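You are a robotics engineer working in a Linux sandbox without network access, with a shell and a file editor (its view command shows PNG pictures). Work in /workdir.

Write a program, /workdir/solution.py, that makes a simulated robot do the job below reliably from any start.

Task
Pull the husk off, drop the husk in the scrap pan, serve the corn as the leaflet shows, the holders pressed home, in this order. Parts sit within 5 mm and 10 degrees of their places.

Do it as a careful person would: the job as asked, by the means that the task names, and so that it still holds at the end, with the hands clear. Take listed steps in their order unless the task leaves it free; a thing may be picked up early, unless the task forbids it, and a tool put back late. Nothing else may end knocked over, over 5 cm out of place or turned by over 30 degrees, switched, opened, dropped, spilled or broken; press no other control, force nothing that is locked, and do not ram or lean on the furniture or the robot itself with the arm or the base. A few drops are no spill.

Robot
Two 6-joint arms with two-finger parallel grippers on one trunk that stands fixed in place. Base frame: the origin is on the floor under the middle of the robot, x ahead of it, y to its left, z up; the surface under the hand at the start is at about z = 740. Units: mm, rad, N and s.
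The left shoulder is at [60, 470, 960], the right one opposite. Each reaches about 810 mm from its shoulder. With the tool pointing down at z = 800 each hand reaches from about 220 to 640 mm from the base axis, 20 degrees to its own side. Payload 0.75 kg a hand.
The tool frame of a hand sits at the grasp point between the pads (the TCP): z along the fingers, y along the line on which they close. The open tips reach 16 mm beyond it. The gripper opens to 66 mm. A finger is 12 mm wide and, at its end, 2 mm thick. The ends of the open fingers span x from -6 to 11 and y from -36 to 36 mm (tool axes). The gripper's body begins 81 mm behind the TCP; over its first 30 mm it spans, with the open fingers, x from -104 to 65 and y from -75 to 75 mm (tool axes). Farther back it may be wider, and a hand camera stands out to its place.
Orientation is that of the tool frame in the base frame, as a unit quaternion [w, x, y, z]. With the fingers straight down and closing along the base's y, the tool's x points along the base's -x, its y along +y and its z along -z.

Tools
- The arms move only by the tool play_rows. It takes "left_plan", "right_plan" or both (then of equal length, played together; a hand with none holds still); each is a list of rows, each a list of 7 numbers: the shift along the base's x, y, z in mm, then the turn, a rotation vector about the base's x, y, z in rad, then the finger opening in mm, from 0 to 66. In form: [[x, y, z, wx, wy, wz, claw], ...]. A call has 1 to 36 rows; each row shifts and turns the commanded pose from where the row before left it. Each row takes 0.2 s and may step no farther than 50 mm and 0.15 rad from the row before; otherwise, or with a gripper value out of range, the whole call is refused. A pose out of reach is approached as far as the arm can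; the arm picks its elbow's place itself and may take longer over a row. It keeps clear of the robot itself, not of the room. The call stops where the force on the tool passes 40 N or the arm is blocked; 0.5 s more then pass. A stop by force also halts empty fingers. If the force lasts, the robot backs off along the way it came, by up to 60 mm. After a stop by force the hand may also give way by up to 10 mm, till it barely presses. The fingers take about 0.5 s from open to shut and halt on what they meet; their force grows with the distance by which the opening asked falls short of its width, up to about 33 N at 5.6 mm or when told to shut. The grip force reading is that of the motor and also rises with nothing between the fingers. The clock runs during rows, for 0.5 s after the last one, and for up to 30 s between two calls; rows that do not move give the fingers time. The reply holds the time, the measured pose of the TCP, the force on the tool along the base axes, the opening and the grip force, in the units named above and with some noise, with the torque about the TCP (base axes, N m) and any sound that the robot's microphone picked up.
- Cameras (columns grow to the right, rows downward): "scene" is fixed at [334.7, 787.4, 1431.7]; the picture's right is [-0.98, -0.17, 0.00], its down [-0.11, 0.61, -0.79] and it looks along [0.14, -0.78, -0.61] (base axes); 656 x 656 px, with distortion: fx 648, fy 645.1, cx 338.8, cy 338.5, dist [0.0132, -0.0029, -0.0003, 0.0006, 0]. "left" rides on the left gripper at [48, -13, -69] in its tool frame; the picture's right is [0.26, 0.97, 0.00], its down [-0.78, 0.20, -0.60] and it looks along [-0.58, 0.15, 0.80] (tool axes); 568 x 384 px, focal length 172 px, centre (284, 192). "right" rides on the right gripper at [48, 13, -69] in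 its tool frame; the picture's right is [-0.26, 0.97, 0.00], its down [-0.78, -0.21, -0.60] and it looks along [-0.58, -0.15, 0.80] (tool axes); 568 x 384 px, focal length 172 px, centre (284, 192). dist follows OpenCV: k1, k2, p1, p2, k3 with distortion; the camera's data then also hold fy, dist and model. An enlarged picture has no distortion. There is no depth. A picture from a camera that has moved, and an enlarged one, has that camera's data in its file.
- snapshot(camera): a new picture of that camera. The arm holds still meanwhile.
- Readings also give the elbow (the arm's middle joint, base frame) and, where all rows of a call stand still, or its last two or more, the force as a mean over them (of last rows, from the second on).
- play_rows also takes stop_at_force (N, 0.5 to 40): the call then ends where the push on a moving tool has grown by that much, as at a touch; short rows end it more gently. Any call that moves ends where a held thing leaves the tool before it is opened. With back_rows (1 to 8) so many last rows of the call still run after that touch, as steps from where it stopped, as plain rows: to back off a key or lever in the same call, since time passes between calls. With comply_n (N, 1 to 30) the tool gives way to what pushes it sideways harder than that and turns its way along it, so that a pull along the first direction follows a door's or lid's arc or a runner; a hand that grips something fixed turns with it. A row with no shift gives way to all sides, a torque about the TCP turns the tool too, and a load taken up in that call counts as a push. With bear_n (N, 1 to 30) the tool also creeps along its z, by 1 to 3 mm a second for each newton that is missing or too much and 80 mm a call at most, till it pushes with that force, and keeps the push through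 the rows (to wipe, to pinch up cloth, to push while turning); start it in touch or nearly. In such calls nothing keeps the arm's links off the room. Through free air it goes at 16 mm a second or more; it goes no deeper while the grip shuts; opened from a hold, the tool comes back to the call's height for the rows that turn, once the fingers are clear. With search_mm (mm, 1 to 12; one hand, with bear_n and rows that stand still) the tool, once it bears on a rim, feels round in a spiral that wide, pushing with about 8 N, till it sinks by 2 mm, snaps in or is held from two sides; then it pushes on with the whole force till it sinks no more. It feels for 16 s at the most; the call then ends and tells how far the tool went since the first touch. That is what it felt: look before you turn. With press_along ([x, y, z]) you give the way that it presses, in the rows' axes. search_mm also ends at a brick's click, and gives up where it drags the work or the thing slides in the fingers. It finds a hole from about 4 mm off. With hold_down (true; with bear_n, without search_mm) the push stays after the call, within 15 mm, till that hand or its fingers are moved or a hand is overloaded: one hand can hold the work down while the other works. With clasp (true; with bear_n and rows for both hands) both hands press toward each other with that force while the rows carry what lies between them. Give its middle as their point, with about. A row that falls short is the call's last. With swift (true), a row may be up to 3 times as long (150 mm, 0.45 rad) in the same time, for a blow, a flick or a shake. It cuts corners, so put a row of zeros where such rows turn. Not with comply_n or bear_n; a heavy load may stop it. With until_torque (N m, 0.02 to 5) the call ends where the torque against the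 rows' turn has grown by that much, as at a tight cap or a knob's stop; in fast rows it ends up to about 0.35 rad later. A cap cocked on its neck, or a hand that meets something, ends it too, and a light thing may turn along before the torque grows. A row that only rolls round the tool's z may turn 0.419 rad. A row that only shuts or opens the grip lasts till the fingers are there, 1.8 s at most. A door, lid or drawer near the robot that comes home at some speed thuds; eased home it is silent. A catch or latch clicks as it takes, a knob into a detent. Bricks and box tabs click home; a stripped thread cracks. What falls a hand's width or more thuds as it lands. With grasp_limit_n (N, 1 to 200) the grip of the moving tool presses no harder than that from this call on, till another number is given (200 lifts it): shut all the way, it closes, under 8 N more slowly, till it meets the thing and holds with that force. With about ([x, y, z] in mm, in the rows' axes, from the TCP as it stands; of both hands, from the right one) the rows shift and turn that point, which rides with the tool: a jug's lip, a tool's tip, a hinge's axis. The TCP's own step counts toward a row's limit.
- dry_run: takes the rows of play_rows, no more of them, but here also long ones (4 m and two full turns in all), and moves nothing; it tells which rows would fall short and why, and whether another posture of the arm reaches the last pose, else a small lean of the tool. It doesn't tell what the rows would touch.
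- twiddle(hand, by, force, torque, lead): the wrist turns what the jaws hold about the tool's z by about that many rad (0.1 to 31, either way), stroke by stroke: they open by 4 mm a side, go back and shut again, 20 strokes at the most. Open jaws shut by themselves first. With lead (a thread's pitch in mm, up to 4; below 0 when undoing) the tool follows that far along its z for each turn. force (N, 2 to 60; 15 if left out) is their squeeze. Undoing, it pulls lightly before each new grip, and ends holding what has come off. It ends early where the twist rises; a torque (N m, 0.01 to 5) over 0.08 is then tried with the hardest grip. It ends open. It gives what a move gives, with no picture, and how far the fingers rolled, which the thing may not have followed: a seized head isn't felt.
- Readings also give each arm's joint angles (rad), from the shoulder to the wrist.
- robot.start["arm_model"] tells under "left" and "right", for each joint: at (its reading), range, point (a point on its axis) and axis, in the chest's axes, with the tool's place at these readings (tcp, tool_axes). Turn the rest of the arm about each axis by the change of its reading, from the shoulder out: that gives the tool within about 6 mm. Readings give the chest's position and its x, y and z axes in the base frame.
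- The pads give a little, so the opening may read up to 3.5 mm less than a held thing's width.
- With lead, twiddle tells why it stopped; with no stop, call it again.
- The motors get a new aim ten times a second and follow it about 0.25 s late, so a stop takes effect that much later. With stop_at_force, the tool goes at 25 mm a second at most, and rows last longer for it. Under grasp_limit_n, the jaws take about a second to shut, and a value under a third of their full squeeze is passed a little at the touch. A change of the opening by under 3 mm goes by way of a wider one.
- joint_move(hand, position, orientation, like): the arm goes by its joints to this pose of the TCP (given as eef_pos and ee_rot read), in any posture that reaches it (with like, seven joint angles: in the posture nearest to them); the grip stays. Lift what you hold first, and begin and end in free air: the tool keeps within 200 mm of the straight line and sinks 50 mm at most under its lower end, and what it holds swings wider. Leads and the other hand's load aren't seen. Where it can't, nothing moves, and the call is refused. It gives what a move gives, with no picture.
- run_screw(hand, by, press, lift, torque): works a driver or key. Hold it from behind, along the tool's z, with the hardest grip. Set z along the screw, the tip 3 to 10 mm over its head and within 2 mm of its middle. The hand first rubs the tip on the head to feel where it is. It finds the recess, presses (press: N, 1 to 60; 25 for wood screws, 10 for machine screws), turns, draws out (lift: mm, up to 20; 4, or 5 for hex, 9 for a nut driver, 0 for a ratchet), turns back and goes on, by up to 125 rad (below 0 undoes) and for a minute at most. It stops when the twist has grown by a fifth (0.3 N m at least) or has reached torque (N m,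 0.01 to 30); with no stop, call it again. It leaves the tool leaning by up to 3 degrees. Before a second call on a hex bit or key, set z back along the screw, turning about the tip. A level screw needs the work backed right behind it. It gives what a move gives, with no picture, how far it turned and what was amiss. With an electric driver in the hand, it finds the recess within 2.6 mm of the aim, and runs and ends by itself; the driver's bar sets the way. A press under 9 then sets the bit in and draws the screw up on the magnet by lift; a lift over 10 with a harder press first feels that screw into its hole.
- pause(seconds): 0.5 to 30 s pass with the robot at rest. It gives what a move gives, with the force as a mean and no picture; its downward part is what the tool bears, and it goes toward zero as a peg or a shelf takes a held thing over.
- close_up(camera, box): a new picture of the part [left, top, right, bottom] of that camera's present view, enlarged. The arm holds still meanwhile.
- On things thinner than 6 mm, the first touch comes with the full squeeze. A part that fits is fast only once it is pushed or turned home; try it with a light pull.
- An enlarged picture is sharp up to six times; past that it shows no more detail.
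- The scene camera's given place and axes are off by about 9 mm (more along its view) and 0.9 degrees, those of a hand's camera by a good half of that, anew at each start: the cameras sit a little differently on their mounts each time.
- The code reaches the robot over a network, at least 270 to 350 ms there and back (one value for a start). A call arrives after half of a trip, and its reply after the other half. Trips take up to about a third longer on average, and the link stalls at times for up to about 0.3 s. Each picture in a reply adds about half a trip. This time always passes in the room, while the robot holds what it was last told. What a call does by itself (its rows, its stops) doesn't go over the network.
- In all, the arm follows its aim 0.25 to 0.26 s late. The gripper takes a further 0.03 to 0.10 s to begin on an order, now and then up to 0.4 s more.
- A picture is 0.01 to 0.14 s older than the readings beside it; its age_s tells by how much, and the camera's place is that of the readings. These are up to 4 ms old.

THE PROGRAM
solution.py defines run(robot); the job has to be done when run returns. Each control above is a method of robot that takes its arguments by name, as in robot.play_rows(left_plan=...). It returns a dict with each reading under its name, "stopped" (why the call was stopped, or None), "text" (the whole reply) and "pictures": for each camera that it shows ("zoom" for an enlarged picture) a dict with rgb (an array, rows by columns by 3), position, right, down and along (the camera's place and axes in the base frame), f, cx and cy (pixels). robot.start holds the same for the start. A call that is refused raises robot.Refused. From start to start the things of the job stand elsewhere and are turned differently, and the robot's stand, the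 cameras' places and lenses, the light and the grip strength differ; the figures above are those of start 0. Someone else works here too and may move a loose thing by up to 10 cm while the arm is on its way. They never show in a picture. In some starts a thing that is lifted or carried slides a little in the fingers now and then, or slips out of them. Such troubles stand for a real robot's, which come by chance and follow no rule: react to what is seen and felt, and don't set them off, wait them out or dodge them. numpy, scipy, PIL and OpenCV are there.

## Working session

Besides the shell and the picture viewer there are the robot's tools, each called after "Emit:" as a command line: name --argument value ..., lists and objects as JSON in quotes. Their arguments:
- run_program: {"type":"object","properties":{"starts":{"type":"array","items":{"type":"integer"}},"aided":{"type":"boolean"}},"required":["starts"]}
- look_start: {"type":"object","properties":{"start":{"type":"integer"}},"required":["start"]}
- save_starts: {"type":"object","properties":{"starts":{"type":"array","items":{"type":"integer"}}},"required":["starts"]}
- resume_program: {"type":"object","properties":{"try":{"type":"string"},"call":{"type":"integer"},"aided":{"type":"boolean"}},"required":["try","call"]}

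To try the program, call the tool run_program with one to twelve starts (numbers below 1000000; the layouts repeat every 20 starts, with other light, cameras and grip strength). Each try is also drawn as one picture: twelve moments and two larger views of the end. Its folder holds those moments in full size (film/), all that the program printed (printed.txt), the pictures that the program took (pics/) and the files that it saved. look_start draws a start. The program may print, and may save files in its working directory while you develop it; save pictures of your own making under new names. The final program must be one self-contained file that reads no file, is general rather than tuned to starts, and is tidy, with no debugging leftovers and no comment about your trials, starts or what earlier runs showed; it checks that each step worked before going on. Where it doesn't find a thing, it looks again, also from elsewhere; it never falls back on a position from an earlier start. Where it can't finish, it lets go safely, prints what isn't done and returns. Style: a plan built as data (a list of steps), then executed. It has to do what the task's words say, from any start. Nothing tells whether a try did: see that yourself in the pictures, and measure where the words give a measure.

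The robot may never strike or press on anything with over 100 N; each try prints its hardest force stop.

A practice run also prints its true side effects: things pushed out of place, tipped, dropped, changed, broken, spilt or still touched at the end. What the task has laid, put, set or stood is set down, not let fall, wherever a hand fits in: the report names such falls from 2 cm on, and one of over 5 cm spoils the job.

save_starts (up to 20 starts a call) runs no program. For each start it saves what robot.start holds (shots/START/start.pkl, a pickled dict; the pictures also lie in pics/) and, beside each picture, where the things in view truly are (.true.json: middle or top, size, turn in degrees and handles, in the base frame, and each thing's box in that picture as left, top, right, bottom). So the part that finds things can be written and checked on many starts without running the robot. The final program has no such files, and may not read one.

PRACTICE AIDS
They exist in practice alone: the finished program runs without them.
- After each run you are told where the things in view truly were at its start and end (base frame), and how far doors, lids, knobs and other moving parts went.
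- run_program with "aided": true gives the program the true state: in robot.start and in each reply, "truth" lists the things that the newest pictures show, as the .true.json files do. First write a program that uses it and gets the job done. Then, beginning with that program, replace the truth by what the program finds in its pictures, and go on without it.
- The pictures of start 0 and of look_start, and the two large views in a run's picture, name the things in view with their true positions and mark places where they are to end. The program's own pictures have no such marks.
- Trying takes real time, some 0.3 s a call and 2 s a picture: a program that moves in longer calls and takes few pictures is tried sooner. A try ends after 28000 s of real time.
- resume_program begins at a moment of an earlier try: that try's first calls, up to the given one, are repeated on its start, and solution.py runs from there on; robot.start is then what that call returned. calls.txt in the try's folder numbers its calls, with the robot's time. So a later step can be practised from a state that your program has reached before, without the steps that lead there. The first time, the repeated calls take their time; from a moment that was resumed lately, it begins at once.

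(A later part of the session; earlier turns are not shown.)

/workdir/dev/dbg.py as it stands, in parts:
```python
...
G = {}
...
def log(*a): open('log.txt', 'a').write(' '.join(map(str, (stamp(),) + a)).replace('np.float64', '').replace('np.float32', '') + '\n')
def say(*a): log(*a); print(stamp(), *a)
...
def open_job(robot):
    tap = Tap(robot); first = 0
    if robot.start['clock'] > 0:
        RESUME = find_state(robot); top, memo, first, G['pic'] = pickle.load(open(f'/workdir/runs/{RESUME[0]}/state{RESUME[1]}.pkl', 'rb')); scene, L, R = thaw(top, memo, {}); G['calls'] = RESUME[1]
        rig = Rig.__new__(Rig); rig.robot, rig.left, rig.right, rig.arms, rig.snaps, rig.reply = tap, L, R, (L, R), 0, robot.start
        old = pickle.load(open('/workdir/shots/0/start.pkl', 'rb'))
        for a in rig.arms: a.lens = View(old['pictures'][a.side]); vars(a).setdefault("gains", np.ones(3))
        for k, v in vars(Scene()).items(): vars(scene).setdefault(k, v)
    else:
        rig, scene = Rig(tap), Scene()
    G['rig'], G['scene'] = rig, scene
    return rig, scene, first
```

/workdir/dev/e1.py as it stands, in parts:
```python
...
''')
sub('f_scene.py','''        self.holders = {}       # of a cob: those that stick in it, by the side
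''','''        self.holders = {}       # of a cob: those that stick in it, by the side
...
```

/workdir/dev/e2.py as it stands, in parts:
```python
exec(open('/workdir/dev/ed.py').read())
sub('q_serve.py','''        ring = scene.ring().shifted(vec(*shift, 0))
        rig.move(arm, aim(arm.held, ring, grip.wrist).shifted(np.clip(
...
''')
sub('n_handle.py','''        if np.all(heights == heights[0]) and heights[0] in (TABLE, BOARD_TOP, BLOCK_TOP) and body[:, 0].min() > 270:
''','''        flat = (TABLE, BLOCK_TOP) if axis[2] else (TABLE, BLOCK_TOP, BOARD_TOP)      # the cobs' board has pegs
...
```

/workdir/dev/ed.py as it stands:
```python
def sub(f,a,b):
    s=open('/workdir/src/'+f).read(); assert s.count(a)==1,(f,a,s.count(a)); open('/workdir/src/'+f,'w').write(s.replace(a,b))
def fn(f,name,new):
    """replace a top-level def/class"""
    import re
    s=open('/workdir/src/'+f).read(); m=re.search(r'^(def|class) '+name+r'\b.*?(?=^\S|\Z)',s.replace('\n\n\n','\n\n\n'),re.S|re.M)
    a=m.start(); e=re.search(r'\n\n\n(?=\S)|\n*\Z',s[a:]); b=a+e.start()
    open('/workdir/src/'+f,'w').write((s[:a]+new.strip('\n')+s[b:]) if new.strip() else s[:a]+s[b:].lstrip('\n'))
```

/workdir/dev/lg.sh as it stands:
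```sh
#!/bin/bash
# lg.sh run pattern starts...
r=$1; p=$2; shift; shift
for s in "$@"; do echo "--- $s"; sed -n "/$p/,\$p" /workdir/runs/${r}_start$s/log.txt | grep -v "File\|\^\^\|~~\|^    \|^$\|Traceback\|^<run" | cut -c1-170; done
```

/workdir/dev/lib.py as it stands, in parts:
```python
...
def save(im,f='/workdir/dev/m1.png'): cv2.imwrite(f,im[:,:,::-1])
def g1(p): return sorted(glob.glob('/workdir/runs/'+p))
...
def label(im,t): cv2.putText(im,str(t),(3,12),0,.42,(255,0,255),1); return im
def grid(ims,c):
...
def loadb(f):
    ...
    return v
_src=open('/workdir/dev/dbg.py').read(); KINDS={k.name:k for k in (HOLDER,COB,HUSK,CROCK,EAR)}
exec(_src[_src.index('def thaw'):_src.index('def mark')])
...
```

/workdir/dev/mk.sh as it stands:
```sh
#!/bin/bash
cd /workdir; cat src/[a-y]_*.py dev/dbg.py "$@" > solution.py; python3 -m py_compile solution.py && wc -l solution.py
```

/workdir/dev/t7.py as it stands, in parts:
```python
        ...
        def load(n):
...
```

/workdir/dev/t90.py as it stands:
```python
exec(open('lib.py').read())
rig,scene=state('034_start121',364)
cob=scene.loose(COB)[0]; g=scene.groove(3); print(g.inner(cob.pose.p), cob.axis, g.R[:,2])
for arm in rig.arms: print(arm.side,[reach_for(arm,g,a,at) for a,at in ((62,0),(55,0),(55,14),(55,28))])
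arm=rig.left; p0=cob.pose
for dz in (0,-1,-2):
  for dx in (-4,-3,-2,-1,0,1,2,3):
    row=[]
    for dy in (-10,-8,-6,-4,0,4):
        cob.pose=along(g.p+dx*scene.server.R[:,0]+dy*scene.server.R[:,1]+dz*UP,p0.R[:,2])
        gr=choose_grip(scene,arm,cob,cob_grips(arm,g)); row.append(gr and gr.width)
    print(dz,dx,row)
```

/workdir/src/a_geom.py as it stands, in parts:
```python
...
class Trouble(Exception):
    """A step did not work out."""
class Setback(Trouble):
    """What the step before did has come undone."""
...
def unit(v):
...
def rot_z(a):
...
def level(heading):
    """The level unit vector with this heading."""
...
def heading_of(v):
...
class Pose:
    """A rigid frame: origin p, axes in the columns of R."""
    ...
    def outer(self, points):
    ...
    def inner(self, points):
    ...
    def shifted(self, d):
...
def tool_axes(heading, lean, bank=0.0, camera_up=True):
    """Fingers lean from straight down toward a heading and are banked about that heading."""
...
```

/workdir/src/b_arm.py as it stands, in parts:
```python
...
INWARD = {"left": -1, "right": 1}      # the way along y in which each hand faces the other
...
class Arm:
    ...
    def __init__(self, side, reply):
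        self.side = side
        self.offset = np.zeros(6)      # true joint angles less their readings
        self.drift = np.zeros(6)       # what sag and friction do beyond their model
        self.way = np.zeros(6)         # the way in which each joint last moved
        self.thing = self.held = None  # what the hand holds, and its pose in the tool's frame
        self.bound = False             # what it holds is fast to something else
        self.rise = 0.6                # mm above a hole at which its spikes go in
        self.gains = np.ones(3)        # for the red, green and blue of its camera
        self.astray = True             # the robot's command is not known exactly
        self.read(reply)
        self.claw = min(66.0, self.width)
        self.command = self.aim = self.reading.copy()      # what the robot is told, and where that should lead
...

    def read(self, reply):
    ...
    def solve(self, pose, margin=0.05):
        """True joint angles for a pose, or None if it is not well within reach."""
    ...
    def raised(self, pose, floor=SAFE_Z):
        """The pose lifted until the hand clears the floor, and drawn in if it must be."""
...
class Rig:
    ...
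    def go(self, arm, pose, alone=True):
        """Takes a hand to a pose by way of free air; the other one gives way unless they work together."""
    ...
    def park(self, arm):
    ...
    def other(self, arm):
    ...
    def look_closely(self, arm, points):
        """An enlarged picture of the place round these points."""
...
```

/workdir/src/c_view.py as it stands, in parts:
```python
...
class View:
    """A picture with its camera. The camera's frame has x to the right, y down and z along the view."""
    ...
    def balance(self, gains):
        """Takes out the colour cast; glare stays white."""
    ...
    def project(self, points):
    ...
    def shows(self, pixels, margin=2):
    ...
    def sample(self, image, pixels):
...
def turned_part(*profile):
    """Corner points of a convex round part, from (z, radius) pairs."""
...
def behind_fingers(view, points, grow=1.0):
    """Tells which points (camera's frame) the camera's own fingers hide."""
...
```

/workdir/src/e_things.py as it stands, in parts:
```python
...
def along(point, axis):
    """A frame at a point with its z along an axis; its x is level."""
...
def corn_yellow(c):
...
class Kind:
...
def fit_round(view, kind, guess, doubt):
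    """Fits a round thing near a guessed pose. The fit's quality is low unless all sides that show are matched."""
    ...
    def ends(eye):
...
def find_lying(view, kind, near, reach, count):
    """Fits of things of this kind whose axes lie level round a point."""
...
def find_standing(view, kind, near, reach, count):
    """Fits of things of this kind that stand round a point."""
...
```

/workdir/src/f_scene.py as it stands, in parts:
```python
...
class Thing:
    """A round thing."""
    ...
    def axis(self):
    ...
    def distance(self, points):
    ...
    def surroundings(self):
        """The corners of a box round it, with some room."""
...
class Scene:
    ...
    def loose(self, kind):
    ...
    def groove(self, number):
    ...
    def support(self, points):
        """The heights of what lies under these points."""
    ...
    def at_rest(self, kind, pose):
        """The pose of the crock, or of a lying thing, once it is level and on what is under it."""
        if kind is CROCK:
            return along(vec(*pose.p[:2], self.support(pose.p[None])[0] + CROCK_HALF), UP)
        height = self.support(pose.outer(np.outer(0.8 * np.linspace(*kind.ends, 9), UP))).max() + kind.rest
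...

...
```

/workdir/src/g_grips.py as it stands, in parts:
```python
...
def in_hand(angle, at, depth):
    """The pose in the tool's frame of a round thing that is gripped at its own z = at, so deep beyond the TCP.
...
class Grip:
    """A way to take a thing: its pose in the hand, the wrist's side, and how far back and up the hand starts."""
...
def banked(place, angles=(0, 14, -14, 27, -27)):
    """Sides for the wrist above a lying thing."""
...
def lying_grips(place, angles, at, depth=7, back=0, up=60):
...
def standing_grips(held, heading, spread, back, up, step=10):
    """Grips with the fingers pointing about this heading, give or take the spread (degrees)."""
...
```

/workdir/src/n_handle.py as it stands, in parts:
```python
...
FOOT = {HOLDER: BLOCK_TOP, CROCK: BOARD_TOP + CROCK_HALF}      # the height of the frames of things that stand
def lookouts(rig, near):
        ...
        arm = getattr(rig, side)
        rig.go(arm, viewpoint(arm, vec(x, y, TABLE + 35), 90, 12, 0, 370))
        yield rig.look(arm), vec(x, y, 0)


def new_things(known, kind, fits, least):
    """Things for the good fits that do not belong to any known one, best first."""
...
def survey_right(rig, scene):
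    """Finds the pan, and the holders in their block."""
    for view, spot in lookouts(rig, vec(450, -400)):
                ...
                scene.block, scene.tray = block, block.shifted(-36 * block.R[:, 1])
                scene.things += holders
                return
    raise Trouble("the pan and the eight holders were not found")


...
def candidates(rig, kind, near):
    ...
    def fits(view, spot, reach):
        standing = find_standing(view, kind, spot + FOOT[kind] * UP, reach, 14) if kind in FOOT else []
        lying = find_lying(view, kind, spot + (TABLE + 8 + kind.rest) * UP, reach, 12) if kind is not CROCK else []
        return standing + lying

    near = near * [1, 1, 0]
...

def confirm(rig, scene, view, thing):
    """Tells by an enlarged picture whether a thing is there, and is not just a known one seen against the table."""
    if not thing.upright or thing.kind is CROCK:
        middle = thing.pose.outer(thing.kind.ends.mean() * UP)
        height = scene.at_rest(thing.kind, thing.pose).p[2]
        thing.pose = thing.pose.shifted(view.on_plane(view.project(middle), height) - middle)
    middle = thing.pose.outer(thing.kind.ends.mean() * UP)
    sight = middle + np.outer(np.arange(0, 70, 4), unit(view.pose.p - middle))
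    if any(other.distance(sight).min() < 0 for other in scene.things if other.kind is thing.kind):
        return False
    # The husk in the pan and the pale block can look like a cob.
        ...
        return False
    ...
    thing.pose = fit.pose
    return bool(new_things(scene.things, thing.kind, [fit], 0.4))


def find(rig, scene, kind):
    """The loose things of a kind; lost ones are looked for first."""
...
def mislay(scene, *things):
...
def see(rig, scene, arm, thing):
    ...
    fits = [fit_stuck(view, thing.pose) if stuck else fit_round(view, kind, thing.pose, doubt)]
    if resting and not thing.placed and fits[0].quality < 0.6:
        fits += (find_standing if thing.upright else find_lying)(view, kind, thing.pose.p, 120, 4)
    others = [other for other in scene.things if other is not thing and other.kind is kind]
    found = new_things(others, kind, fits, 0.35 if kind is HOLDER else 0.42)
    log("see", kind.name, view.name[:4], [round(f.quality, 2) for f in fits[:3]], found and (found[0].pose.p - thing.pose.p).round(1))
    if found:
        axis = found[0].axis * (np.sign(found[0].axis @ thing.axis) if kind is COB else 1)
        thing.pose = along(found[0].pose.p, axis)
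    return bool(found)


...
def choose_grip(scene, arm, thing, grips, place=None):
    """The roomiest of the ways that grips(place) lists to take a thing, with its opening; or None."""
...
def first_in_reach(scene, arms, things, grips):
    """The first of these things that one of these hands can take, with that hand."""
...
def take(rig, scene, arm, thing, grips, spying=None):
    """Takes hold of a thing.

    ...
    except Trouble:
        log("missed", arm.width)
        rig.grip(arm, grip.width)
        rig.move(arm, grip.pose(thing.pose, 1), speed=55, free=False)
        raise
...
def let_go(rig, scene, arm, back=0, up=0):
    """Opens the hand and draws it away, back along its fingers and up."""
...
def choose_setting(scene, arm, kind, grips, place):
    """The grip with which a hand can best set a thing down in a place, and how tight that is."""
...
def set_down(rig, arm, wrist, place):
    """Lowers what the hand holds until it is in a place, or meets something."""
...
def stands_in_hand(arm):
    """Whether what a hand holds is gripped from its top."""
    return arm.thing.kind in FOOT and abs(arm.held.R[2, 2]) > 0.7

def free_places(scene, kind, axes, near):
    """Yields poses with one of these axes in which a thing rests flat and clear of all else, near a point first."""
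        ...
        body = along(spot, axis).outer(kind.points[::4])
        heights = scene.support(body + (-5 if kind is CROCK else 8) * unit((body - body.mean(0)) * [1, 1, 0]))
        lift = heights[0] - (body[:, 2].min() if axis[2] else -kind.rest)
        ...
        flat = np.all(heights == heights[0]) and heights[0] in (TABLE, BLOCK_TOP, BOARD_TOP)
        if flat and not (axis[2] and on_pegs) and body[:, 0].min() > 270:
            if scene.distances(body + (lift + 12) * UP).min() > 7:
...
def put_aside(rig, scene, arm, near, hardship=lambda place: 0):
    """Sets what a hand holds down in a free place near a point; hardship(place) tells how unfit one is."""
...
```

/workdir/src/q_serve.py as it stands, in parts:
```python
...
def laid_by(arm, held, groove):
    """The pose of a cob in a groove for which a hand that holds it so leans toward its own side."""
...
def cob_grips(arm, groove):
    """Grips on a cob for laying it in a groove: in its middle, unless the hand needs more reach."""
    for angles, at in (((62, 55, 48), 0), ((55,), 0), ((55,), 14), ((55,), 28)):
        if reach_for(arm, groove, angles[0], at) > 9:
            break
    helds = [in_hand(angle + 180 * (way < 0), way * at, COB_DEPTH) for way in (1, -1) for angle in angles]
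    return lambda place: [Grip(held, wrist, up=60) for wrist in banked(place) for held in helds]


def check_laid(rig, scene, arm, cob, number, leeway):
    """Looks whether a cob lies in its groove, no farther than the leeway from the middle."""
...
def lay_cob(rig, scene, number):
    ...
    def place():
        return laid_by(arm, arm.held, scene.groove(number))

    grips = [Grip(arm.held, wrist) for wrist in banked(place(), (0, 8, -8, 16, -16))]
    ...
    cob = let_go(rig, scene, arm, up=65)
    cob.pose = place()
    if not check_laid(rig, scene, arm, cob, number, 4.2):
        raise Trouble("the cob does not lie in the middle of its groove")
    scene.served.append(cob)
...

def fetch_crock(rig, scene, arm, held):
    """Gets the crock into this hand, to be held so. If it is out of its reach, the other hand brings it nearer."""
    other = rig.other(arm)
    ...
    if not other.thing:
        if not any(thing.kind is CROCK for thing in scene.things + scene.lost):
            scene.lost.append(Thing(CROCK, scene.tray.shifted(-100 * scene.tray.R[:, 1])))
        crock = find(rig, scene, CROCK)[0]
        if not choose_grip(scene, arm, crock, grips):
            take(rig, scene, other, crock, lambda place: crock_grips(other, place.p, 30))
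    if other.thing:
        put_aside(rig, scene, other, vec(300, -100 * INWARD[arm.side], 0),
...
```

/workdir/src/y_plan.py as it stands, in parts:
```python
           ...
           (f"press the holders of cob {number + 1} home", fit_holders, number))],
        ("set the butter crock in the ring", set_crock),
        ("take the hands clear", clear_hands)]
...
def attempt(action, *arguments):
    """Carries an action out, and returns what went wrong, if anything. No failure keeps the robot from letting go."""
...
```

View /workdir/dev/m1.png

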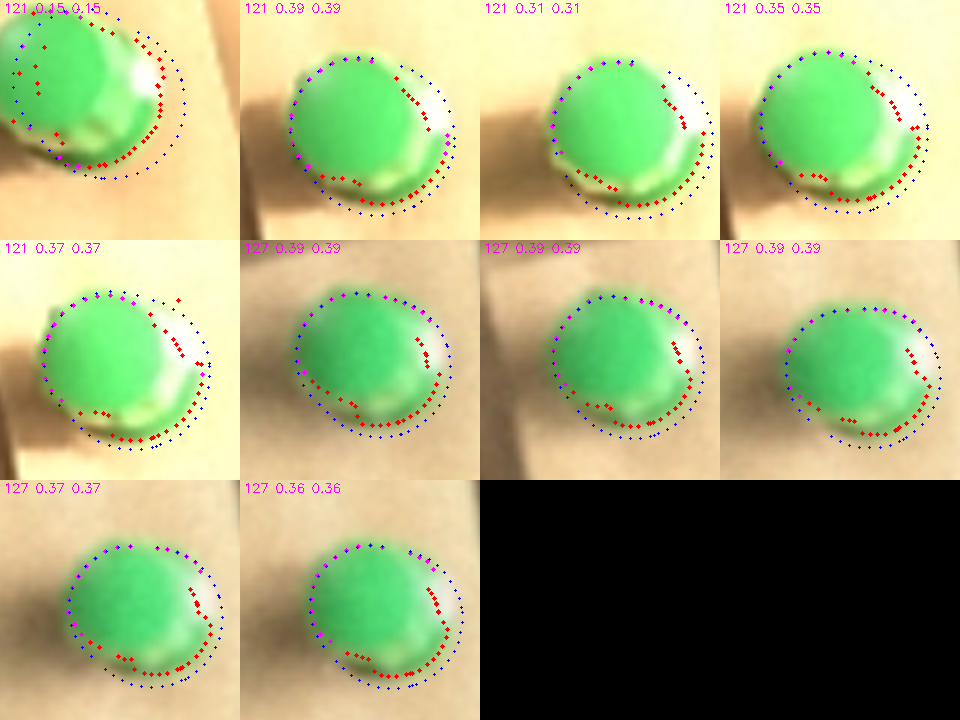

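```bash
cd /workdir; python3 - <<'EOF'
exec(open('/workdir/dev/ed.py').read())
# holders
sub('n_handle.py', '''    middle = thing.pose.outer(thing.kind.ends.mean() * UP)
    sight = middle + np.outer(np.arange(0, 70, 4), unit(view.pose.p - middle))
    if any(other.distance(sight).min() < 0 for other in scene.things if other.kind is thing.kind):
        return False
    # The husk in the pan and the pale block can look like a cob.
    ground = scene.support(middle[None])[0]
''', '''    if in_line([other for other in scene.things if other.kind is thing.kind], view, thing.kind, thing.pose):
        return False
    # The husk in the pan and the pale block can look like a cob.
    ground = scene.support(thing.pose.outer([thing.kind.ends.mean() * UP]))[0]
''')
sub('n_handle.py', '''def confirm(rig, scene, view, thing):
''', '''def in_line(others, view, kind, pose):
    """Whether one of the others is seen in the same direction as the middle of a thing in this pose."""
    middle = pose.outer(kind.ends.mean() * UP)
    sight = middle + np.outer(np.arange(-70, 70, 4), unit(view.pose.p - middle))
    return any(other.distance(sight).min() < 0 for other in others)


def confirm(rig, scene, view, thing):
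''')
sub('n_handle.py', '''    if resting and not thing.placed and fits[0].quality < 0.6:
        fits += (find_standing if thing.upright else find_lying)(view, kind, thing.pose.p, 120, 4)
    others = [other for other in scene.things if other is not thing and other.kind is kind]
    found = new_things(others, kind, fits, 0.35 if kind is HOLDER else 0.42)
''', '''    others = [other for other in scene.things if other is not thing and other.kind is kind]
    # Glare takes up to half the outline of a holder that is seen from its end.
    least, sure = (0.42, 0.6) if kind is not HOLDER else (0.27, 0.33) if doubt is STANDING else (0.35, 0.6)
    if resting and not thing.placed and fits[0].quality < sure:
        nearby = (find_standing if thing.upright else find_lying)(view, kind, thing.pose.p, 120, 4)
        fits += [fit for fit in nearby if not in_line(others, view, kind, fit.pose)]
    found = new_things(others, kind, fits, least)
''')
sub('n_handle.py', '''(np.sign(found[0].axis @ thing.axis) if kind is COB else 1)''', '''(np.sign(found[0].axis @ thing.axis) if kind in (COB, CROCK) else 1)''')
sub('n_handle.py', '''        log("missed", arm.width)
''', '''        log("missed", arm.width)
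        mislay(scene, *[thing] * (thing.kind is HOLDER and not thing.placed))
''')
sub('n_handle.py', '''        lying = find_lying(view, kind, spot + (TABLE + 8 + kind.rest) * UP, reach, 12) if kind is not CROCK else []
        return standing + lying
''', '''        return standing + find_lying(view, kind, spot + (TABLE + 8 + kind.rest) * UP, reach, 12)
''')
sub('n_handle.py', '''abs(arm.held.R[2, 2]) > 0.7''', '''abs(arm.held.R[2, 2]) > 0.62''')
sub('n_handle.py', '''                scene.things += holders
''', '''                scene.things += holders
                scene.lost.append(Thing(CROCK, block.shifted(-136 * block.R[:, 1])))
''')
sub('n_handle.py', '''    """Finds the pan, and the holders in their block."""''', '''    """Finds the pan, and the holders in their block. The crock is left to be looked for, beside the block first."""''')
sub('n_handle.py', '''body + (-5 if kind is CROCK else 8) * unit''', '''body + (-5 if kind is CROCK and axis[2] else 8) * unit''')
sub('n_handle.py', '''        if flat and not (axis[2] and on_pegs) and body''', '''        if flat and not (kind in FOOT and on_pegs) and body''')
sub('f_scene.py', '''        """The pose of the crock, or of a lying thing, once it is level and on what is under it."""
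        if kind is CROCK:
''', '''        """The pose of the standing crock, or of a lying thing, once it is level and on what is under it."""
        if kind is CROCK and pose.R[2, 2] > 0.7:
''')
# cobs
sub('b_arm.py', '''        self.gains = np.ones(3)''', '''        self.overshoot = 1.5           # mm by which the cobs that it lays end up too far from its side
        self.gains = np.ones(3)''')
sub('q_serve.py', '''    """Grips on a cob for laying it in a groove: in its middle, unless the hand needs more reach."""''',
 '''    """Grips on a cob for laying it in a groove: in its middle, unless the hand needs more reach.

    Close beside something else, the hand may come down a little to one side."""''')
sub('q_serve.py', '''    return lambda place: [Grip(held, wrist, up=60) for wrist in banked(place) for held in helds]
''', '''    aside = [Grip(held.shifted(vec(0, mm, 0)), UP, up=60) for mm in (2, -2, 4, -4) for held in helds]
    return lambda place: [Grip(held, wrist, up=60) for wrist in banked(place) for held in helds] + aside
''')
sub('q_serve.py', '''        return laid_by(arm, arm.held, scene.groove(number))
''', '''        groove = scene.groove(number)
        return laid_by(arm, arm.held, groove.shifted(-INWARD[arm.side] * arm.overshoot * groove.R[:, 2]))
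''')
sub('q_serve.py', '''    cob.pose = place()
    if not check_laid(rig, scene, arm, cob, number, 4.2):
''', '''    cob.pose = laid_by(arm, arm.held, scene.groove(number))
    laid = check_laid(rig, scene, arm, cob, number, 4.2)
    off = INWARD[arm.side] * scene.server.inner(cob.pose.p)[1]
    arm.overshoot = np.clip(arm.overshoot + 0.4 * off * (abs(off) < 9), -4, 5)
    if not laid:
''')
# crock
fn('m_survey.py', 'viewpoint', '''
def facing(arm, target, R, distance):
    """The pose with these axes that has the target in the free part of the hand's picture."""
    sight = R @ arm.mount.R @ unit(vec(0, -0.35, 1))
    return Pose(target - distance * sight - R @ arm.mount.p, R)


def viewpoint(arm, target, heading, lean, roll, distance):
    """A pose within reach that faces the target; angles in degrees, as for the right hand."""
    m = INWARD[arm.side]
    R = tool_axes(m * heading * DEG, lean * DEG) @ rot_z(m * roll * DEG)
    return arm.raised(facing(arm, target, R, distance))
''')
sub('q_serve.py', '''def fetch_crock(rig, scene, arm, held):
''', '''def tipping_grips(place):
    """Grips from the top of a lying crock, with which it can be stood up."""
    return lying_grips(place, (43, -43), 8, back=15, up=45)


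def turning_grips(place):
    return lying_grips(place, (90, -90, 70, 110), 0, depth=9, up=50)


def see_top(rig, crock):
    """Looks at an end of a lying crock, and points its axis to the end with the butter."""
    arms = sorted(rig.arms, key=lambda arm: INWARD[arm.side] * crock.pose.p[1])
    for arm, aside, end in itertools.product(arms, (0, 30, -30), (crock.axis, -crock.axis)):
        pose = facing(arm, crock.pose.p, tool_axes(heading_of(end) + aside * DEG, -25 * DEG), 250)
        if arm.solve(pose) is None:
            continue
        rig.go(arm, pose)
        view = rig.look_closely(arm, crock.surroundings())
        fit = fit_round(view, CROCK, along(crock.pose.p, end), LYING)
        face = view.sample(view.image, view.project(fit.pose.outer(turned_part((CROCK_HALF, 8)))))
        log("top", view.name[:4], round(fit.quality, 2), np.median(face, 0) * 100, round(float(np.median(corn_yellow(face))), 3))
        if fit.quality > 0.4 and np.median(face.min(1)) < 0.95:
            crock.pose = along(crock.pose.p, end if np.median(corn_yellow(face)) > 0.06 else -end)
            return
    raise Trouble("it is not seen which end of the crock is its top")


def ready_crock(rig, scene):
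    """Finds the crock, and stands it up if it lies on its side. Where its top is out of reach, it is turned first."""
    def tippable(crock, place):
        return any(choose_grip(scene, arm, crock, tipping_grips, place) for arm in rig.arms)

    for _ in range(3):
        for arm in rig.arms:
            if arm.thing:
                put_aside(rig, scene, arm, vec(340, -220 * INWARD[arm.side], 0),
                          lambda place: 0 if stands_in_hand(arm) or tippable(arm.thing, place) else np.inf)
        crock = find(rig, scene, CROCK)[0]
        if crock.upright:
            return
        see_top(rig, crock)
        grips = tipping_grips if tippable(crock, crock.pose) else turning_grips
        arms = sorted(rig.arms, key=lambda arm: INWARD[arm.side] * crock.pose.p[1])
        take(rig, scene, *first_in_reach(scene, arms, [crock], grips), grips)
    raise Trouble("the crock does not stand")


def fetch_crock(rig, scene, arm, held):
''')
sub('q_serve.py', '''        if not any(thing.kind is CROCK for thing in scene.things + scene.lost):
            scene.lost.append(Thing(CROCK, scene.tray.shifted(-100 * scene.tray.R[:, 1])))
        crock = find(rig, scene, CROCK)[0]
''', '''        crock = find(rig, scene, CROCK)[0]
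        if not crock.upright:
            raise Setback("the crock lies on its side")
''')
sub('y_plan.py', '''        ("set the butter crock in the ring", set_crock),''', '''        ("find the butter crock standing", ready_crock),
        ("set the butter crock in the ring", set_crock),''')
s=open('dev/dbg.py').read()
s=s.replace('''vars(a).setdefault("gains", np.ones(3))''','''vars(a).setdefault("gains", np.ones(3)); vars(a).setdefault("overshoot", 1.5)''')
open('dev/dbg.py','w').write(s)
EOF
cd dev; sed -i 's/^for dz in (0,-1,-2)/for dz in (0,-2)/; s/(-4,-3,-2,-1,0,1,2,3)/(-6,-5,-4,-3,-2,0)/' t90.py; python3 t90.py
cat > t92.py <<'EOF'
exec(open('lib.py').read())
VERB=False
# lying against standing crocks
def raw(f,ref):
    d=json.load(open(f.replace('.png','.json'))); d['rgb']=cv2.imread(f)[:,:,::-1]; v=View(d); v.arm=ref.arm; v.width=66; v.balance(ref.d['arms']['left']['gains']); return v
ref=loadb(g1('034_start125/v116*.png')[0])
for n in (540,541,545,546,553,554,559,560,562,563):
    v=raw(g1(f'033_start125/pics/{n}_*.png')[0],ref); t=time.time()
    for name,fs in (('st',find_standing(v,CROCK,vec(328,212,770),120,14)),('ly',find_lying(v,CROCK,vec(328,212,770),120,12))):
        fs.sort(key=lambda f:-f.quality); print(n,name,[(round(float(f.quality),2),f.pose.p[:2].round(),round(heading_of(f.pose.R[:,2])/DEG)) for f in fs[:2]],end=' ')
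    print(round(time.time()-t,1))
for f in g1('032_start*/v*_candidates.png'):
    v=loadb(f); c=[t for t in v.truth if 'crock' in t['name']]
    if not c or v.arm.side!='right' or int(f.split('/v')[-1][:3])<95 or v.f<200: continue
    p=vec(*c[0]['centre']); print(f[14:26],[round(float(max([0]+[x.quality for x in fs])),2) for fs in (find_standing(v,CROCK,p,120,14),find_lying(v,CROCK,p,120,12))],end='; ')
EOF
python3 t92.py
```

```text
[-0.54 -0.05 -4.63] [ 0.06  1.   -0.  ] [0.06 1.   0.  ]
left [10, 18, 26, 30]
right [2, 14, 24, 30]
0 -6 [None, None, None, None, None, None]
0 -5 [54, 54, 54, 54, 54, 54]
0 -4 [54, 54, 54, 54, 54, 54]
0 -3 [54, 54, 54, 54, 54, 54]
0 -2 [54, 54, 54, 54, 54, 54]
0 0 [62, 62, 62, 62, 62, 62]
-2 -6 [None, None, None, None, None, None]
-2 -5 [None, None, None, None, None, None]
-2 -4 [54, 54, 54, 54, 54, 54]
-2 -3 [54, 54, 54, 54, 54, 54]
-2 -2 [54, 54, 54, 54, 54, 54]
-2 0 [62, 62, 62, 62, 62, 62]
540 st [(0.47, array([337., 201.]), -117), (0.26, array([386., 163.]), -80)] 540 ly [(0.77, array([336., 202.]), 59), (0.35, array([388., 160.]), -94)] 1.0
541 st [(0.28, array([330., 168.]), -103), (0.22, array([338., 201.]), -98)] 541 ly [(0.79, array([337., 202.]), -120), (0.34, array([385., 160.]), -94)] 1.1
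545 st [(0.34, array([329., 208.]), 87), (0.32, array([216., 178.]), 106)] 545 ly [(0.55, array([331., 206.]), 62), (0.45, array([212., 174.]), -80)] 1.3
546 st [(0.23, array([217., 179.]), 105), (0.14, array([332., 207.]), -76)] 546 ly [(0.46, array([332., 208.]), -119), (0.37, array([212., 175.]), -80)] 1.1
553 st [(0.51, array([345., 213.]), -135), (0.17, array([361., 162.]), 24)] 553 ly [(0.73, array([348., 210.]), 58), (0.26, array([295., 327.]), -162)] 0.8
554 st [(0.15, array([245., 114.]), 48), (0.13, array([348., 210.]), -135)] 554 ly [(0.65, array([349., 210.]), -121), (0.19, array([384., 115.]), -86)] 0.9
559 st [(0.37, array([321., 198.]), 170), (0.33, array([257., 147.]), 139)] 559 ly [(0.32, array([322., 198.]), -121), (0.3, array([256., 151.]), -43)] 0.8
560 st [(0.15, array([323., 199.]), -96), (0.13, array([263., 153.]), 140)] 560 ly [(0.29, array([222., 261.]), 118), (0.19, array([322., 197.]), -120)] 0.9
562 st [(0.35, array([225., 162.]), 102), (0.32, array([333., 219.]), -72)] 562 ly [(0.6, array([340., 220.]), 66), (0.44, array([218., 159.]), -88)] 0.9
563 st [(0.21, array([337., 217.]), 79), (0.18, array([407., 238.]), -130)] 563 ly [(0.37, array([339., 219.]), 66), (0.33, array([218., 159.]), 93)] 1.2
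032_start102 [0.8, 0.44]; 032_start103 [0.65, 0.44]; 032_start104 [0.84, 0.45]; 032_start106 [0.68, 0.53]; 032_start107 [0.65, 0.44]; 032_start109 [0.75, 0.49]; 032_start110 [0.79, 0.39]; 032_start112 [0.86, 0.46]; 032_start114 [0.75, 0.47]; 032_start115 [0.81, 0.37]; 032_start117 [0.89, 0.44]; 032_start118 [0.92, 0.48]; 032_start118 [0.9, 0.47]; 
```

```bash
cd /workdir; grep -h "confirm crock" runs/03[0-4]_start*/log.txt | awk '{print $5}' | sort -n | tr '\n' ' '; echo; grep -h "see crock" runs/03[0-4]_start*/log.txt | awk '{print $6}' | tr -d '[(),]' | sort -n | head -8 | tr '\n' ' '
python3 - <<'EOF'
exec(open('/workdir/dev/ed.py').read())
sub('n_handle.py', '''    return bool(new_things(scene.things, thing.kind, [fit], 0.4))
''', '''    least = 0.56 if thing.kind is CROCK and not thing.upright else 0.4
    return bool(new_things(scene.things, thing.kind, [fit], least))
''')
EOF
cat > dev/r20.py <<'EOF'
def truth_crock(rig):
    return [t['centre'] for t in G['truth'] if 'crock' in t['name']]
def lay_at(rig, scene, arm, near, headings):
    for h in headings:
        for place in itertools.islice(free_places(scene, CROCK, [level(h * DEG)], near), 12):
            grip, _ = choose_setting(scene, arm, CROCK, [Grip(arm.held, UP)], place)
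            if grip:
                rig.go(arm, grip.pose(place).shifted(22 * UP)); set_down(rig, arm, UP, place); say('LAID', place.p, h)
                return let_go(rig, scene, arm, up=50)
    raise Trouble('no lay')
def run(robot):
    rig, scene, index = open_job(robot)
    scene.lost.append(Thing(CROCK, scene.block.shifted(-136 * scene.block.R[:, 1])))
    for near, heading in CASES:
        arm = rig.right
        try:
            crock = find(rig, scene, CROCK)[0]
            arm = rig.left if crock.pose.p[1] > 100 else rig.right
            take(rig, scene, arm, crock, lambda place: standing_grips(in_hand(-43, 8, 7), heading_of(place.p - SHOULDER[arm.side]), 40, 0, 45))
            crock = lay_at(rig, scene, arm, vec(*near, 0), [heading + a for a in (0, 30, -30, 60, -60, 90, -90, 120, -120, 150, -150, 180)])
            if crock.axis @ level(heading * DEG) < 0.95:
                arm = rig.left if crock.pose.p[1] > 0 else rig.right
                take(rig, scene, arm, crock, turning_grips); crock = lay_at(rig, scene, arm, vec(*near, 0), [heading + a for a in (0, 20, -20, 40, -40, 90)])
            mislay(scene, crock); rig.park(arm)
        except Exception as e:
            log(traceback.format_exc()); say('INJECT FAILED', repr(e)); attempt(recover, rig, scene); mislay(scene, *scene.loose(CROCK))
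        log('===== ready')
        for k in range(3):
            t = attempt(ready_crock, rig, scene)
            if t is None: break
            say('TROUBLE', repr(t)); attempt(recover, rig, scene)
        say('RESULT', t, [c.pose.p for c in scene.loose(CROCK)], truth_crock(rig))
        if t: return
    say('end', attempt(set_crock, rig, scene))
CASES = [((370, -385), 0), ((370, -385), 100), ((360, -370), -100), ((330, 190), 60), ((330, 190), -60), ((330, 190), 180), ((330, 190), 0)]
EOF
dev/mk.sh dev/r20.py
```

```text
0.42 0.43 0.43 0.46 0.52 0.55 0.59 0.6 0.61 0.63 0.64 0.64 0.72 0.73 0.73 0.73 0.73 0.77 0.77 0.77 0.78 0.79 0.79 0.81 0.82 0.85 0.86 
0.21 0.29 0.39 0.39 0.44 0.45 0.47 0.48 2705 solution.py
```

Emit:
resume_program --try "034_start125" --call 464 --aided true

```text
start 125: the program ran to its end; ended at 1370 s after 391 calls; force stops 0; side effects: none; picture: runs/036_start125/film.png
truly, at the start (base frame, mm): husk middle [330.0, 315.0, 778.0], turned -91.0 degrees; scrap pan inside top [529.0, -263.0, 744.0], turned 87.0 degrees; corn server middle [441.0, 15.0, 749.0], turned -81.0 degrees; trimmed cob middle [330.0, 248.0, 778.0], turned 91.0 degrees; trimmed cob middle [407.0, 257.0, 774.0], turned -95.0 degrees; trimmed cob middle [484.0, 257.0, 774.0], turned -95.0 degrees; trimmed cob middle [561.0, 257.0, 774.0], turned -96.0 degrees; butter crock middle [376.0, -374.0, 770.0], turned -86.0 degrees; corn holder middle [338.0, -173.0, 786.0], turned -86.0 degrees; corn holder middle [341.0, -219.0, 786.0], turned -86.0 degrees; corn holder middle [344.0, -264.0, 786.0], turned -86.0 degrees; corn holder middle [347.0, -310.0, 786.0], turned -86.0 degrees; corn holder middle [386.0, -170.0, 786.0], turned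 -86.0 degrees; corn holder middle [389.0, -215.0, 786.0], turned -86.0 degrees; corn holder middle [392.0, -261.0, 786.0], turned -86.0 degrees; corn holder middle [395.0, -307.0, 786.0], turned -86.0 degrees
truly, at the end (base frame, mm): husk middle [526.0, -259.0, 771.0], turned 180.0 degrees; scrap pan inside top [529.0, -263.0, 744.0], turned 87.0 degrees; corn server middle [435.0, 31.0, 749.0], turned -81.0 degrees; trimmed cob middle [311.0, 12.0, 770.0], turned -119.0 degrees; trimmed cob middle [374.0, 20.0, 771.0], turned 9.0 degrees; trimmed cob middle [437.0, 31.0, 771.0], turned 9.0 degrees; trimmed cob middle [500.0, 42.0, 770.0], turned -136.0 degrees; butter crock middle [383.0, -380.0, 774.0], turned 10.0 degrees; corn holder middle [296.0, 96.0, 770.0], turned 3.0 degrees; corn holder middle [360.0, 104.0, 770.0], turned -47.0 degrees; corn holder middle [424.0, 115.0, 771.0], turned 9.0 degrees; corn holder middle [486.0, 126.0, 770.0], turned 10.0 degrees; holder board middle [371.0, -276.0, 758.0], turned -86.0 degrees; scrap pan middle [529.0, -263.0, 765.0], turned -93.0 degrees; cob board middle [445.0, 295.0, 748.0], turned -90.0 degrees
from /workdir/runs/034_start125/state464.pkl 0.3
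[876s #487] LAID [ 362. -374.  774.] -30
[908s #504] LAID [ 362. -380.  774.] 0
[1065s #590] RESULT None [array([ 338.2, -218.3,  794. ])] [[339.0, -220.0, 794.0]]
[1112s #610] LAID [ 374. -380.  774.] 100
[1195s #694] TROUBLE Trouble('no crock was found')
[1276s #772] TROUBLE Trouble('no crock was found')
[1362s #854] TROUBLE Trouble('no crock was found')
[1370s #855] RESULT no crock was found [] [[383.0, -380.0, 774.0]]
```

```bash
cd /workdir; dev/lg.sh 036 "===== ready" 125 | grep -v " down \|search" | cut -c1-110 | head -60; grep -A14 "LAID . 374" runs/036_start125/log.txt | grep search | head -4 | cut -c1-200
```

```text
--- 125
[916s #507] ===== ready
[918s #511] confirm crock 0.43 [ 363.  -389.2  773.9] [-1. -0.  0.]
[918s #512] confirm crock 0.39 [ 411.7 -304.4  798. ] [-1.  -0.1 -0. ]
[918s #513] confirm crock 0.28 [ 414.9 -382.7  774. ] [ 0.1 -1.   0. ]
[918s #514] confirm crock 0.31 [ 376.7 -310.6  798. ] [-0.1  1.   0. ]
[918s #515] confirm crock 0.25 [ 416.4 -355.   774. ] [-1.  -0.1 -0. ]
[918s #516] confirm crock 0.23 [ 364.3 -384.7  774. ] [ 0. -1.  0.]
[918s #517] confirm crock 0.4 [ 417.4 -381.1  774. ] [1.  0.1 0. ]
[918s #518] confirm crock 0.27 [ 355.7 -308.5  798. ] [-1.  -0.1  0. ]
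[918s #519] confirm crock 0.23 [ 414.3 -329.8  774. ] [1.  0.1 0. ]
[928s #523] confirm crock 0.28 [ 361.7 -383.7  773.9] [-0.1 -1.   0. ]
[928s #524] confirm crock 0.25 [ 360.3 -303.3  798. ] [ 1.   0.1 -0. ]
[928s #525] confirm crock 0.3 [ 285.1 -320.2  762. ] [-0.  1.  0.]
[928s #526] confirm crock 0.28 [ 419.1 -373.1  774. ] [ 0.1 -1.   0. ]
[928s #527] confirm crock 0.2 [ 419.3 -299.2  798. ] [ 1.   0.1 -0. ]
[928s #528] confirm crock 0.21 [ 360.9 -393.8  774.1] [-0.1 -1.   0. ]
[928s #529] confirm crock 0.28 [ 352.6 -181.1  798. ] [ 0.1 -1.  -0. ]
[928s #530] confirm crock 0.1 [ 419.8 -309.6  798. ] [ 1.   0.1 -0. ]
[928s #531] confirm crock 0.04 [ 419.7 -380.5  770. ] [ 0. -0.  1.]
[942s #536] confirm crock 0.63 [ 362.  -384.7  774.6] [ 1.  0. -0.]
[955s #539] top v142 0.58 [100.  100.   97.2] 0.021
[962s #541] top v143 0.4 [80.7 77.6 71.1] 0.011
[965s #543] see crock v144 [(0.52), (0.22), (0.28)] [0.6 3.  0.1]
[978s #550] shut right crock 42.4 [-3.2 -0.6 -2.7]
[978s #550] aside [ 350. -224.  798.] [-1.  0.  0.]
[1010s #565] top v145 0.4 [75.2 69.1 49.3] 0.108
[1018s #567] top v146 0.55 [ 98.3 100.  100. ] -0.0
[1025s #569] top v147 0.43 [75.6 69.2 49.6] 0.101
[1029s #571] see crock v148 [(0.5), (0.3), (0.08)] [ 2.1 -0.5  0.1]
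[1040s #577] shut right crock 42.8 [-0.8  1.3  0.6]
[1040s #577] aside [ 338. -218.  794.] [0. 0. 1.]
[1065s #590] RESULT None [array([ 338.2, -218.3,  794. ])] [[339.0, -220.0, 794.0]]
[1078s #593] see crock v149 [(0.92)] [ 0.9 -1.2 -0.5]
[1085s #597] shut right crock 42.8 [-1.6  0.5  0.3]
[1112s #610] LAID [ 374. -380.  774.] 100
[1119s #613] ===== ready
[1121s #617] confirm crock 0.36 [ 387.1 -383.4  774. ] [-1.  -0.2  0. ]
[1121s #618] confirm crock 0.38 [ 411.3 -304.6  798. ] [-1.  -0.1 -0. ]
[1121s #619] confirm crock 0.27 [ 414.7 -382.8  774. ] [-0.1  1.  -0. ]
[1121s #620] confirm crock 0.27 [ 355.5 -308.3  798. ] [ 1.   0.1 -0. ]
[1121s #621] confirm crock 0.34 [ 376.7 -310.6  798. ] [-0.1  1.   0. ]
[1121s #622] confirm crock 0.27 [ 410.1 -285.5  798. ] [-1.  -0.1 -0. ]
[1121s #623] confirm crock 0.23 [ 414.9 -337.9  774. ] [1.  0.1 0. ]
[1121s #624] confirm crock 0.23 [ 384.1 -384.9  770. ] [0. 0. 1.]
[1121s #625] confirm crock 0.33 [ 411.1 -304.9  798. ] [1.  0.1 0. ]
[1121s #626] confirm crock 0.26 [ 355.4 -308.7  798. ] [ 1.   0.1 -0. ]
[1131s #630] confirm crock 0.26 [ 360.3 -302.8  798. ] [-1.  -0.1  0. ]
[1131s #631] confirm crock 0.25 [ 418.9 -373.8  774. ] [-0.1  1.  -0. ]
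[1131s #632] confirm crock 0.19 [ 419.1 -298.6  798. ] [-1.  -0.1  0. ]
[1131s #633] confirm crock 0.28 [ 352.5 -180.9  798. ] [-0.1  1.   0. ]
[1131s #634] confirm crock 0.25 [ 383.8 -389.7  774.2] [ 0.2 -1.   0. ]
[1131s #635] confirm crock 0.13 [ 419.8 -313.1  798. ] [-1.  -0.1  0. ]
[1140s #639] confirm crock 0.24 [ 403.5 -312.1  798. ] [-0.1  1.  -0. ]
[1140s #640] confirm crock 0.23 [ 410.6 -361.3  774. ] [ 0.1 -1.  -0. ]
[1140s #641] confirm crock 0.5 [ 343.5 -169.6  798. ] [ 0.1 -1.   0. ]
[1140s #642] confirm crock 0.3 [ 350.3 -295.   798. ] [ 1.   0.1 -0. ]
[1140s #643] confirm crock 0.17 [ 386.1 -379.4  774. ] [ 1.   0.2 -0. ]
[1140s #644] confirm crock 0.2 [191.6   0.2 758. ] [0. 0. 1.]
[1148s #648] confirm crock 0.32 [ 423.6 -275.3  797.8] [ 0.1 -1.   0. ]
[1121s #616] search crock v151 [(0.42), (0.1), (0.2), (0.18), (0.04), (0.02), (0.04), (0.07), (0.1), (0.03), (0.03), (0.02), (0.02), (0.02), (0.43), (0.25), (0.32), (0.35), (0.16), (0.35), (0.13), (0.
[1121s #623] search crock v150 [(0.6), (0.3), (0.13), (0.24), (0.18), (0.06), (0.27), (0.05), (0.14), (0.11), (0.17), (0.17), (0.04), (0.09), (0.49), (0.29), (0.16), (0.2), (0.17), (0.15), (0.27), (0.
[1131s #629] search crock v163 [(0.12), (0.21), (0.03), (0.06), (0.04), (0.02), (0.06), (0.07), (0.08), (0.02), (0.02), (0.04), (0.05), (0.07), (0.13), (0.36), (0.09), (0.28), (0.25), (0.08), (0.25), 
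```

```bash
cd /workdir/dev; cat > t93.py <<'EOF'
exec(open('lib.py').read())
import re
VERB=False
ims=[]
fs=[f for f in g1('036_start125/v*.png') if ('see_top' in f or '_see.' in f or 'candidates' in f)]
for f in fs:
    v=loadb(f); c=[t for t in v.truth if 'crock' in t['name']]
    if not c: continue
    p=vec(*c[0]['centre']); px=v.project(p)
    if not v.shows(px,10) or behind_fingers(v,v.pose.inner(p[None]))[0]: continue
    r=55*v.f/np.linalg.norm(p-v.pose.p)
    M=np.array([[100/r,0,100-100/r*px[0]],[0,100/r,100-100/r*px[1]]]); ims.append(label(cv2.warpAffine(v.rgb,M,(200,200),flags=cv2.INTER_CUBIC),f.split('/')[-1][:16]))
    if len(ims)==24: break
save(grid(ims,6))
EOF
python3 t93.py
```

```text
(no output)
```

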